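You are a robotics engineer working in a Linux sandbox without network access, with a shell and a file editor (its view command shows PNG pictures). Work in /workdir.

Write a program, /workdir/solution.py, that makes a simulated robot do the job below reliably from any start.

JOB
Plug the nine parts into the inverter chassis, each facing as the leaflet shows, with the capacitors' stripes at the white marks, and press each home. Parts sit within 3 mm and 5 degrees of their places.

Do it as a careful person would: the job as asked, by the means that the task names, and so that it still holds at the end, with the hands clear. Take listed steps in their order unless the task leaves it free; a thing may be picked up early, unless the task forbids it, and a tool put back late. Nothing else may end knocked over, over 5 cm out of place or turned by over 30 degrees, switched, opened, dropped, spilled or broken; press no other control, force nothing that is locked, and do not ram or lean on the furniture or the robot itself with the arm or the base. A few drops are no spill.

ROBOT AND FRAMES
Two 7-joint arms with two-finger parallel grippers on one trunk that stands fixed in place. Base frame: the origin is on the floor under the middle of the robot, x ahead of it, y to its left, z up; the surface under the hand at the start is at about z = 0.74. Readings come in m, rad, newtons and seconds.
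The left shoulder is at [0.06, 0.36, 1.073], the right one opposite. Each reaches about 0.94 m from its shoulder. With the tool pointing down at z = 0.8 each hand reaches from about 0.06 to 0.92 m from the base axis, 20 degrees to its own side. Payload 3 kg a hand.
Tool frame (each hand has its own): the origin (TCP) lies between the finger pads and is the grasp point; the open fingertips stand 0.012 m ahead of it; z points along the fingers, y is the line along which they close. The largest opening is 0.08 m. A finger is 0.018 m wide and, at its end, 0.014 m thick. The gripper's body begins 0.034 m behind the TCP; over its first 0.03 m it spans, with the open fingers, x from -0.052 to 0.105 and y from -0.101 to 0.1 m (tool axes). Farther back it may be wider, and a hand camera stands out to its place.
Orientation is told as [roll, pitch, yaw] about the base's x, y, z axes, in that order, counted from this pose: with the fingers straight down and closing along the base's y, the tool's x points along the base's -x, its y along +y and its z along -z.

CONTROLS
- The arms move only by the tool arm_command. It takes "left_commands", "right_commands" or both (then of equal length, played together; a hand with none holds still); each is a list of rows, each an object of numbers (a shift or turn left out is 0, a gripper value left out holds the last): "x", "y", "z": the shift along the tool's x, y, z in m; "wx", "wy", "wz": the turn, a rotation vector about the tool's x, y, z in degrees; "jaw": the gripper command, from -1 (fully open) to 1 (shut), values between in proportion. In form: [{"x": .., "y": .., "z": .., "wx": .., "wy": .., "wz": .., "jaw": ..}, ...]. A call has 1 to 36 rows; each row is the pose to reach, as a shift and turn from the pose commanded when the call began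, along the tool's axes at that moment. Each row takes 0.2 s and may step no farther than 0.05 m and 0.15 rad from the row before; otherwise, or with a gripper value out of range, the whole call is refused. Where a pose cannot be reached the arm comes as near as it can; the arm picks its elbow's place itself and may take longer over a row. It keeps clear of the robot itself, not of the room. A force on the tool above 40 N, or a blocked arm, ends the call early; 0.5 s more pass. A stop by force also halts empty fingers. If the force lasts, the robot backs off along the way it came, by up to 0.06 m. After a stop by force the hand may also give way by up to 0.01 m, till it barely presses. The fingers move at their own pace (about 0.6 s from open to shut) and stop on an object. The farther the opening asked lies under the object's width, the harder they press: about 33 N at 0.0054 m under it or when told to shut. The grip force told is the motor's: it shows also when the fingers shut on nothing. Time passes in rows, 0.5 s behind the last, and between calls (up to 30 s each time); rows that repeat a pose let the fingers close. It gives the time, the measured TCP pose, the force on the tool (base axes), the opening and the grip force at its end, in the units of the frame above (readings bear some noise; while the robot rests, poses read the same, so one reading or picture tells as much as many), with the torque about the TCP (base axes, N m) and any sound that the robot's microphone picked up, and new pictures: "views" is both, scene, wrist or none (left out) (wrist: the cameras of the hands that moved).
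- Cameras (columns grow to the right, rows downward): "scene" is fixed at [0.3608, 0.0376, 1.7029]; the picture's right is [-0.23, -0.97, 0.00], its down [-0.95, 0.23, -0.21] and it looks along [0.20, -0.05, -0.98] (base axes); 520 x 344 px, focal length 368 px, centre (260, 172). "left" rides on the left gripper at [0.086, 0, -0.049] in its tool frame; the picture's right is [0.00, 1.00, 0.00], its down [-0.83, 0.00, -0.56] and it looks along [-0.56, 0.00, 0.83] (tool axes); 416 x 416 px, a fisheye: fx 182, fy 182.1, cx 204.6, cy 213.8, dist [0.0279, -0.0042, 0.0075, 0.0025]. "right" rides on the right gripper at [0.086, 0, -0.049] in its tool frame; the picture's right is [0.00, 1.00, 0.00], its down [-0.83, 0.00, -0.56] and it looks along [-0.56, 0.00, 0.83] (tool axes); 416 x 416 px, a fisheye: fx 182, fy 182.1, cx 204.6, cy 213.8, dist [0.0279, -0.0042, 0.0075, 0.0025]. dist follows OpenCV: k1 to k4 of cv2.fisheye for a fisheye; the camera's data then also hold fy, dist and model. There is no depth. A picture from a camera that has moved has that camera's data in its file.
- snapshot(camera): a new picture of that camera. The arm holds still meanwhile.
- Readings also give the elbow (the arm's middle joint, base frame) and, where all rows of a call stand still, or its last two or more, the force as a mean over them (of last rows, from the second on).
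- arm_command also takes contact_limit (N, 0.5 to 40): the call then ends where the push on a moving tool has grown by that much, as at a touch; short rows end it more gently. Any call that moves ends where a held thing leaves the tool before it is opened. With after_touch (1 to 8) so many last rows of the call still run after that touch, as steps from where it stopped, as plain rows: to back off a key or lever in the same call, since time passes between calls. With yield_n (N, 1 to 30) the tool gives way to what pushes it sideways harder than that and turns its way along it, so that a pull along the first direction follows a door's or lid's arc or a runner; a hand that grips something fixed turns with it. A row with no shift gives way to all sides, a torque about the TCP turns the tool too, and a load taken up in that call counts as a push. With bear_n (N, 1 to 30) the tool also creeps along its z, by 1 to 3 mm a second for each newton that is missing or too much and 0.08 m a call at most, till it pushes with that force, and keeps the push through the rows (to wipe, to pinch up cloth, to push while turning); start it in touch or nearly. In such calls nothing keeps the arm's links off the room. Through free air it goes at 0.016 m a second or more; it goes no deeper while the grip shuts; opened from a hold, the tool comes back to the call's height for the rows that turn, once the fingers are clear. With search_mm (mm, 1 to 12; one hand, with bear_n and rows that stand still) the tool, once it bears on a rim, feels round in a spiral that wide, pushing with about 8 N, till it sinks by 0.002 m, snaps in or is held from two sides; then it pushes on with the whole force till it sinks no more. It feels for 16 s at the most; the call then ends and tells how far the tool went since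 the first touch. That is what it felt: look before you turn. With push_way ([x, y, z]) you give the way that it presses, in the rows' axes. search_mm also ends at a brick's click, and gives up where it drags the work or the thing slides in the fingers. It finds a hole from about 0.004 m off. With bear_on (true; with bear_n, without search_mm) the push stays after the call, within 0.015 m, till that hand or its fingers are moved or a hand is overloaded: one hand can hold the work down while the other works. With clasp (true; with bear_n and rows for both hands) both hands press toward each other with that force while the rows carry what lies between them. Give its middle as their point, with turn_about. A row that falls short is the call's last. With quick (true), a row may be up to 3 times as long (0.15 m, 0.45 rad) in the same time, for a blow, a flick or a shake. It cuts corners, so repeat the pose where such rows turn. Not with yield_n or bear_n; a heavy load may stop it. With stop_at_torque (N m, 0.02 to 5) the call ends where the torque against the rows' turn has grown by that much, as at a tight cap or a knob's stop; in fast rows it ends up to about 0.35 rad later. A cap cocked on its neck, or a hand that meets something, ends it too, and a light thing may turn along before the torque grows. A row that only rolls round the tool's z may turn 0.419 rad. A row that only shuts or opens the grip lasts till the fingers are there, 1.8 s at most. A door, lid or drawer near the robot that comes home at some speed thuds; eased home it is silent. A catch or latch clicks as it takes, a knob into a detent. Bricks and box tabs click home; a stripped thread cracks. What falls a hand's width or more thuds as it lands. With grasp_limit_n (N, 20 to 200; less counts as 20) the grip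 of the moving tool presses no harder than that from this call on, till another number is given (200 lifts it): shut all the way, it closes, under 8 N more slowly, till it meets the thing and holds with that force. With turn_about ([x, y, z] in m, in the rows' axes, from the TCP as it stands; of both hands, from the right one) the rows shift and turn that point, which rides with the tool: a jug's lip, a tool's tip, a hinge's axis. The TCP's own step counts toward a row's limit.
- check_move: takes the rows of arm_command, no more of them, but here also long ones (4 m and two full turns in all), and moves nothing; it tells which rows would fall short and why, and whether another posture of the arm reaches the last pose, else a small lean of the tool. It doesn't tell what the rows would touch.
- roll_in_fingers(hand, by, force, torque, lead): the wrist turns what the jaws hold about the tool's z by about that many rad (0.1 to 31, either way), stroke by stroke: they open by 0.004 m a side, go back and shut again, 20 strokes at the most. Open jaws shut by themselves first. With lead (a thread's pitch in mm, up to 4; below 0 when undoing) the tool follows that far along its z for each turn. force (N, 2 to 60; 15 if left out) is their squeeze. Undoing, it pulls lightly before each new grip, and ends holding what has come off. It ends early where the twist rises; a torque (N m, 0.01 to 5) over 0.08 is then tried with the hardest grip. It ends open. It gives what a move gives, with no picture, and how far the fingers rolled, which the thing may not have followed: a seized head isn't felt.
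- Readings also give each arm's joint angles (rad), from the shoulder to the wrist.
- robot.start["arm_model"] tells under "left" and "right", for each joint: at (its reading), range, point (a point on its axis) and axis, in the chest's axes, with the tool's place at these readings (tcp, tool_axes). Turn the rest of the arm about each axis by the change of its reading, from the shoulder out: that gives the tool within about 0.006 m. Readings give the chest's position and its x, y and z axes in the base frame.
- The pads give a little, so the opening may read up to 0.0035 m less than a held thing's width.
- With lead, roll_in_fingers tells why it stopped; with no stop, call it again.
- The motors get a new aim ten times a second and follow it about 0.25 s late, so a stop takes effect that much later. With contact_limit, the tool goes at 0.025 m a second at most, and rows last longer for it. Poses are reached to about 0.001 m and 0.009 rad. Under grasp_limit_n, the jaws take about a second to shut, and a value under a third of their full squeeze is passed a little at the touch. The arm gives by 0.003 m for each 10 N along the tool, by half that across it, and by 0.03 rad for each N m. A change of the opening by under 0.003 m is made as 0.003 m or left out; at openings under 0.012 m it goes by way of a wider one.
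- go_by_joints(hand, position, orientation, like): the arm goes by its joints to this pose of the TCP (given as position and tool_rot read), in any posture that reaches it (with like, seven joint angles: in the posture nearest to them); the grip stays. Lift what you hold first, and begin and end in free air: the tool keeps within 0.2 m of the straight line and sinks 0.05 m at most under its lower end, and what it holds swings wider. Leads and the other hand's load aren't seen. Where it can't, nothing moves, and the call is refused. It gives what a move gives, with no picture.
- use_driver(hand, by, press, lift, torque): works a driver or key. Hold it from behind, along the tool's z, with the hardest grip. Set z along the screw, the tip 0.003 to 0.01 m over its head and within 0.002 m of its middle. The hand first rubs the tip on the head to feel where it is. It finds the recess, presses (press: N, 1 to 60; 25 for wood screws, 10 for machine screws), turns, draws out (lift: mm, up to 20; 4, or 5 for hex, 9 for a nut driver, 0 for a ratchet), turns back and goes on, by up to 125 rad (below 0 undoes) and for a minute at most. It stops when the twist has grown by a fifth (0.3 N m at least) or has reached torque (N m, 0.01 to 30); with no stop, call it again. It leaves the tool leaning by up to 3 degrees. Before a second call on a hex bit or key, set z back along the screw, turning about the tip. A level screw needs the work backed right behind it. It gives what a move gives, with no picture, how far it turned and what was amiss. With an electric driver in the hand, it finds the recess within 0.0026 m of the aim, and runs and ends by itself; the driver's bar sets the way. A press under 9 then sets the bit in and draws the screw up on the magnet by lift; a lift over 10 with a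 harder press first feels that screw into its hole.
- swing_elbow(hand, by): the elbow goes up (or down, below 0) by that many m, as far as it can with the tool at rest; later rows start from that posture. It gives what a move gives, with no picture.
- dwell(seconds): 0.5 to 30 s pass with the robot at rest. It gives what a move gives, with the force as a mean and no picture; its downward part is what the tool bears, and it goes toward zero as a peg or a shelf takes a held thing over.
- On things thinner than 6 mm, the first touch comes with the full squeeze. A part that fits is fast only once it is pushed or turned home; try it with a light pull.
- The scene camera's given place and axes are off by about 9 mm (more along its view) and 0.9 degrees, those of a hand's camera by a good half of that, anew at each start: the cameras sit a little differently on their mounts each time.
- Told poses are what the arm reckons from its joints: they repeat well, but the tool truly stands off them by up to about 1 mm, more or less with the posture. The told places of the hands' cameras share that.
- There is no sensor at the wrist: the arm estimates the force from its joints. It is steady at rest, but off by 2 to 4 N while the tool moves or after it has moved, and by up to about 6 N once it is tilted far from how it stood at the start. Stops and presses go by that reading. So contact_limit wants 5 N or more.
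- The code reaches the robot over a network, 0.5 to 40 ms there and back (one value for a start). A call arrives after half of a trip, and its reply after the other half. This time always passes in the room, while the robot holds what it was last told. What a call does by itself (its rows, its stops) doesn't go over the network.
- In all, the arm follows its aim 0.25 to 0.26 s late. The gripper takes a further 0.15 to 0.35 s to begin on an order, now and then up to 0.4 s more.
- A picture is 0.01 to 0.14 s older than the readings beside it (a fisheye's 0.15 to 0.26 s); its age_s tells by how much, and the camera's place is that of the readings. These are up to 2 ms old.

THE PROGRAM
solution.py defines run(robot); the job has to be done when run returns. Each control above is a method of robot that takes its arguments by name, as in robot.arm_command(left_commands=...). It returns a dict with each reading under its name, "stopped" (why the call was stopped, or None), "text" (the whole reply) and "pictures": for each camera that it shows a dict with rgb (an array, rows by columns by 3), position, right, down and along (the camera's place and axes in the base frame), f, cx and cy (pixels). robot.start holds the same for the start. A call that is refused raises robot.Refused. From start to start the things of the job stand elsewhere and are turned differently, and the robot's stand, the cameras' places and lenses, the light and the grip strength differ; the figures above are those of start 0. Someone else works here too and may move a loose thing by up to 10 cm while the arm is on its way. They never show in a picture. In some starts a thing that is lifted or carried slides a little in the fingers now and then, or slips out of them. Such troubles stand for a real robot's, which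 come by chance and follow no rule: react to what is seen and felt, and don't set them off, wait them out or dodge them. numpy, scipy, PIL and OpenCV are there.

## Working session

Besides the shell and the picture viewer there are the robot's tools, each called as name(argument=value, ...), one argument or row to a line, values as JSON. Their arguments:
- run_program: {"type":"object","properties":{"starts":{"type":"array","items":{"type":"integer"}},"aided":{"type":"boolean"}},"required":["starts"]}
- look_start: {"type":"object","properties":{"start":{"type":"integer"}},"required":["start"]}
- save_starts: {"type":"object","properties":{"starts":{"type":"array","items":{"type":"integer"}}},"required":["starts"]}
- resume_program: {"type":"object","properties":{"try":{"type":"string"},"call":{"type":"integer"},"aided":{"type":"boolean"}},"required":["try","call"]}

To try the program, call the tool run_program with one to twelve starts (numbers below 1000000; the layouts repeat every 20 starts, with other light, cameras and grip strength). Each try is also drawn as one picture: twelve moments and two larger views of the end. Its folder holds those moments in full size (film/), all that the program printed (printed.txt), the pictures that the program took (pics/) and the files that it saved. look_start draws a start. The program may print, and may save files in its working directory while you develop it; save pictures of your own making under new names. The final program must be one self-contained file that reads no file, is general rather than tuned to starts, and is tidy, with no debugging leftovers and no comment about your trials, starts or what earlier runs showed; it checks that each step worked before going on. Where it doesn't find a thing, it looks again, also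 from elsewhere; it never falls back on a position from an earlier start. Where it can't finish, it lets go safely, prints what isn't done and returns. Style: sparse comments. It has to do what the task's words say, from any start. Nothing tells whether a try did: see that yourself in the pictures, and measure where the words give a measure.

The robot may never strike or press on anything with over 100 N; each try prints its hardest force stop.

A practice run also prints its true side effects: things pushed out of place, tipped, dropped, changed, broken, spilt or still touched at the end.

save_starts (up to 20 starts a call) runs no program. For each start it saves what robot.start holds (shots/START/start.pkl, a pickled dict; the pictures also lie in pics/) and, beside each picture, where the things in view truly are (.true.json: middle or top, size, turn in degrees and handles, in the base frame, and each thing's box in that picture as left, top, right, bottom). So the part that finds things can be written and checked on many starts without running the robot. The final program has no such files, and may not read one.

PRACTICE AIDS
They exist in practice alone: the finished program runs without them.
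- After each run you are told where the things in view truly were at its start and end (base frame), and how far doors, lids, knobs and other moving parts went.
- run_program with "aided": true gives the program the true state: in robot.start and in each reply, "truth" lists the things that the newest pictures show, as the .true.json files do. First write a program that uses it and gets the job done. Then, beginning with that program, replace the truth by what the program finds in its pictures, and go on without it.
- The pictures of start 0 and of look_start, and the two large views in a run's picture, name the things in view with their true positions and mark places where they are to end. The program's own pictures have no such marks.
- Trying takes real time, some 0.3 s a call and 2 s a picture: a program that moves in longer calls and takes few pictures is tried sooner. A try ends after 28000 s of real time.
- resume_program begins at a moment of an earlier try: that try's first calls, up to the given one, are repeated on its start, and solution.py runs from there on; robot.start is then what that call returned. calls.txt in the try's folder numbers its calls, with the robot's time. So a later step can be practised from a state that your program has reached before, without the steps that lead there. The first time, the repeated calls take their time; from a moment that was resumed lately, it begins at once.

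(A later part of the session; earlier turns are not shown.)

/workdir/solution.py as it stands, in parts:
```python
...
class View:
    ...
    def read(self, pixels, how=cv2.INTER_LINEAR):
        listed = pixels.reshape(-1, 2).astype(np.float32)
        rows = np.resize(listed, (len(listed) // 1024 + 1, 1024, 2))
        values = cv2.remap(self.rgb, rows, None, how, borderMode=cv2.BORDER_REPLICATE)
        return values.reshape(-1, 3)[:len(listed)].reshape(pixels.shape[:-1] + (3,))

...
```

View /workdir/runs/029_start136/film.png

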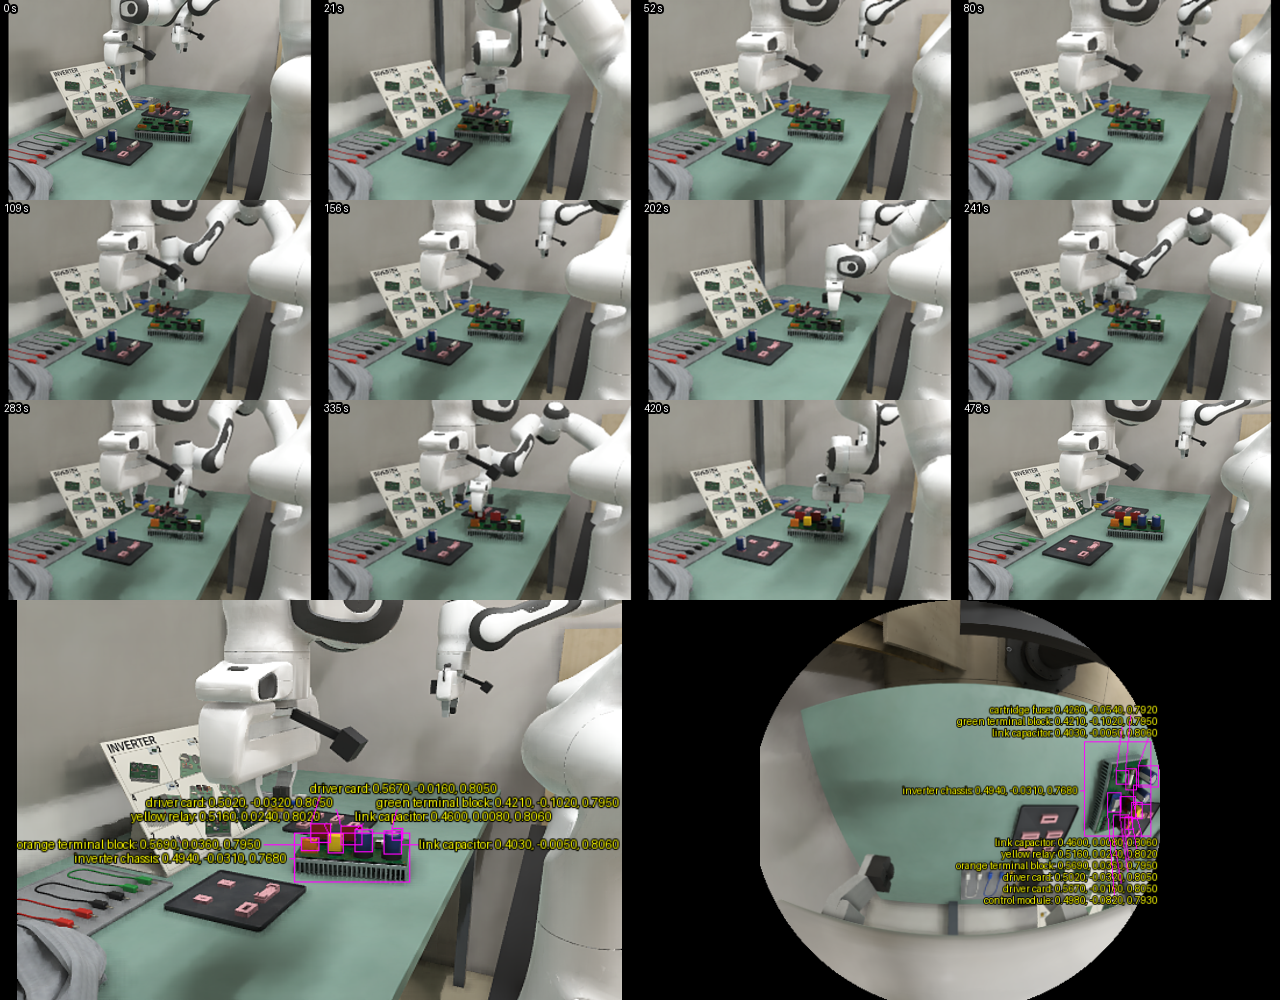

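View /workdir/runs/028_start122/film.png

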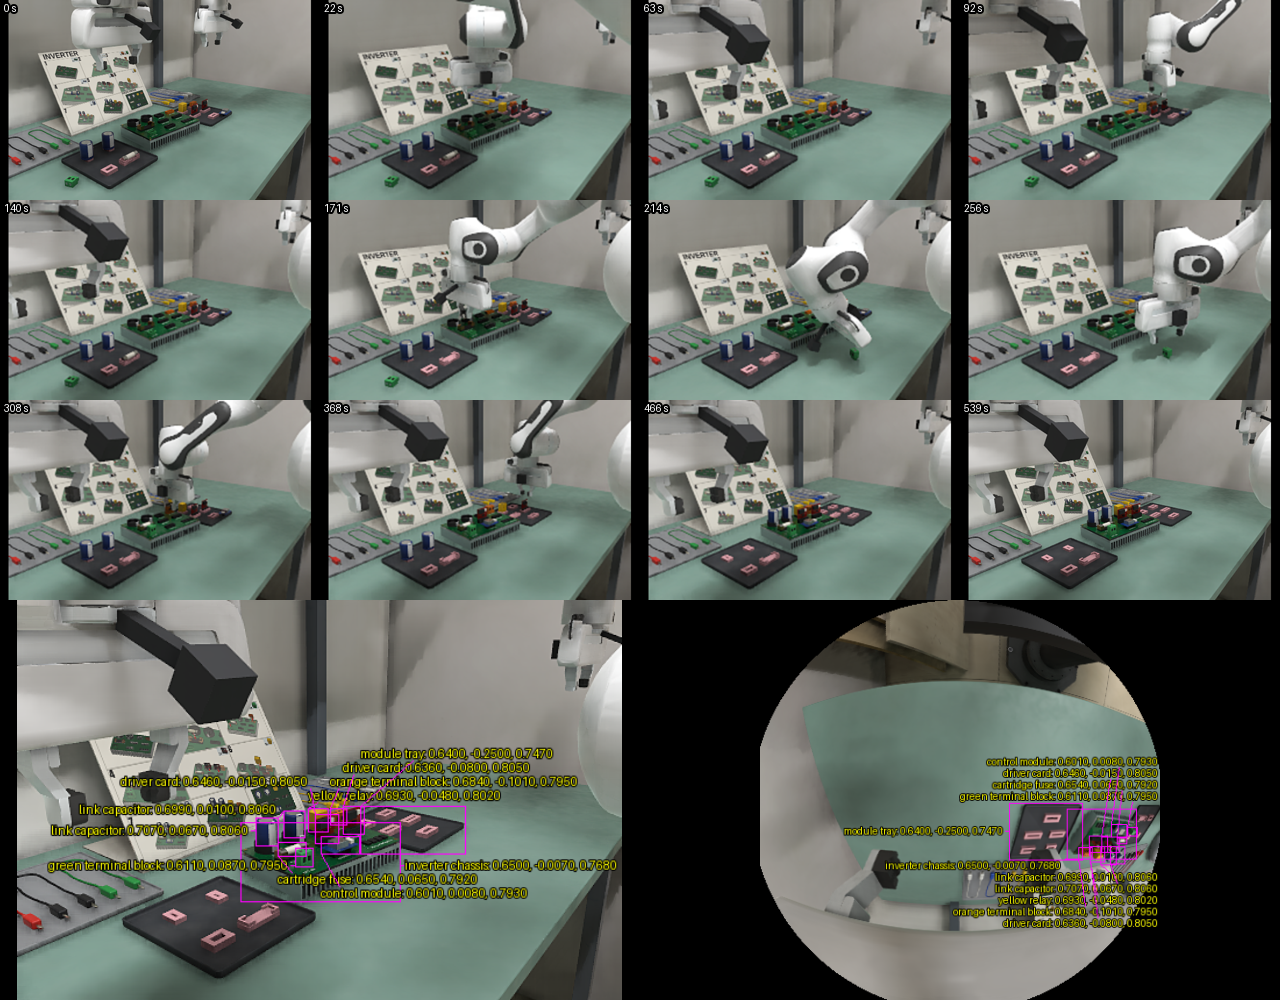

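View /workdir/runs/029_start130/film.png

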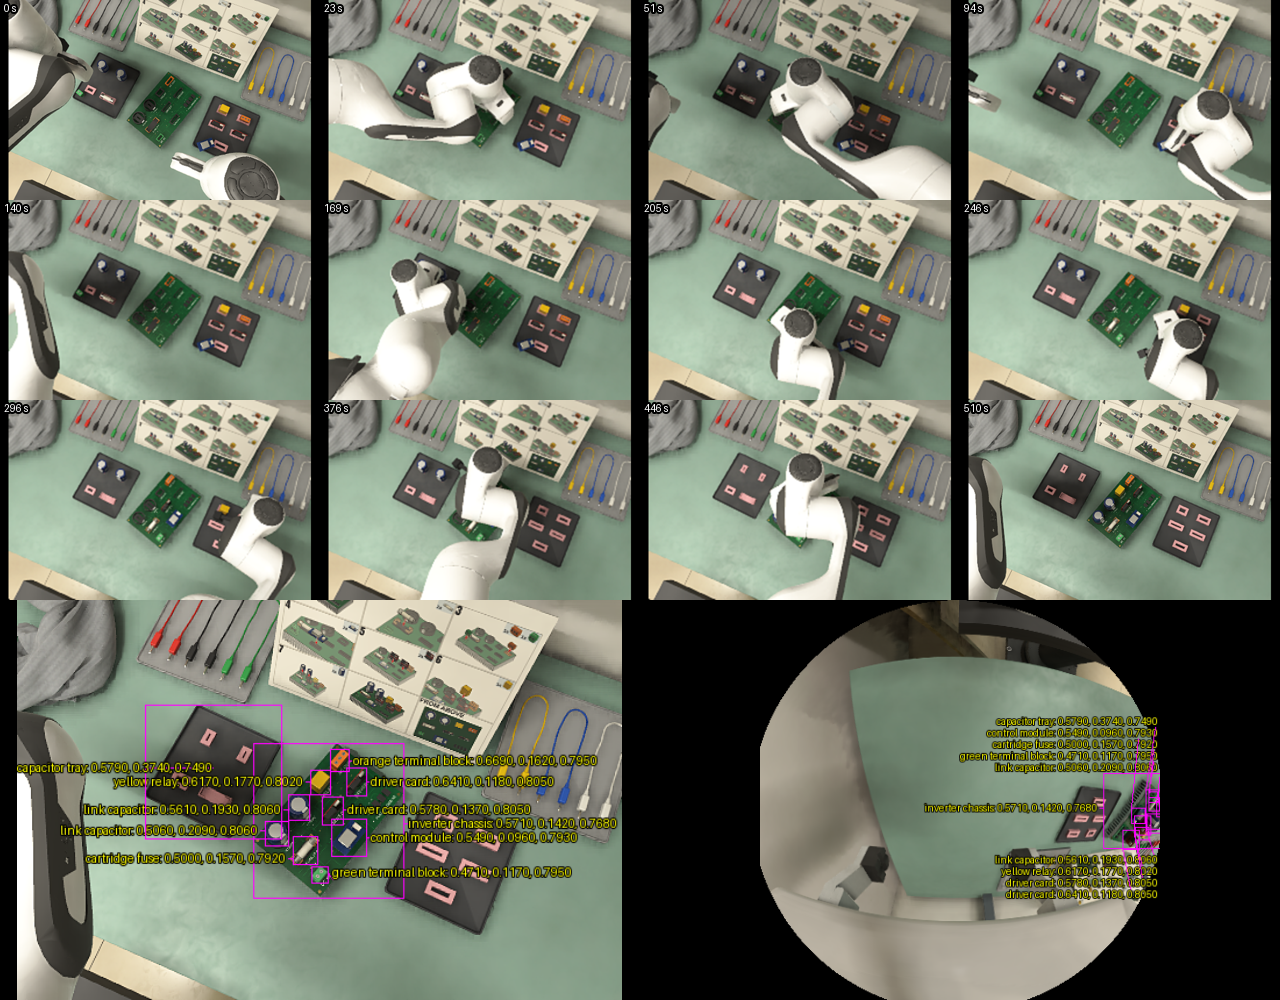

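```bash
cd /workdir && md5sum solution.py final_v8.py && python3 -c "import ast;t=ast.parse(open('solution.py').read());print('parses; run defined:',any(getattr(n,'name','')=='run' for n in t.body))" && wc -l solution.py && ls runs | tail -3
```

```text
78dc630897b38c5b56ec8ecc9b643eaa  solution.py
78dc630897b38c5b56ec8ecc9b643eaa  final_v8.py
parses; run defined: True
1803 solution.py
029_start137
029_start138
029_start139
```

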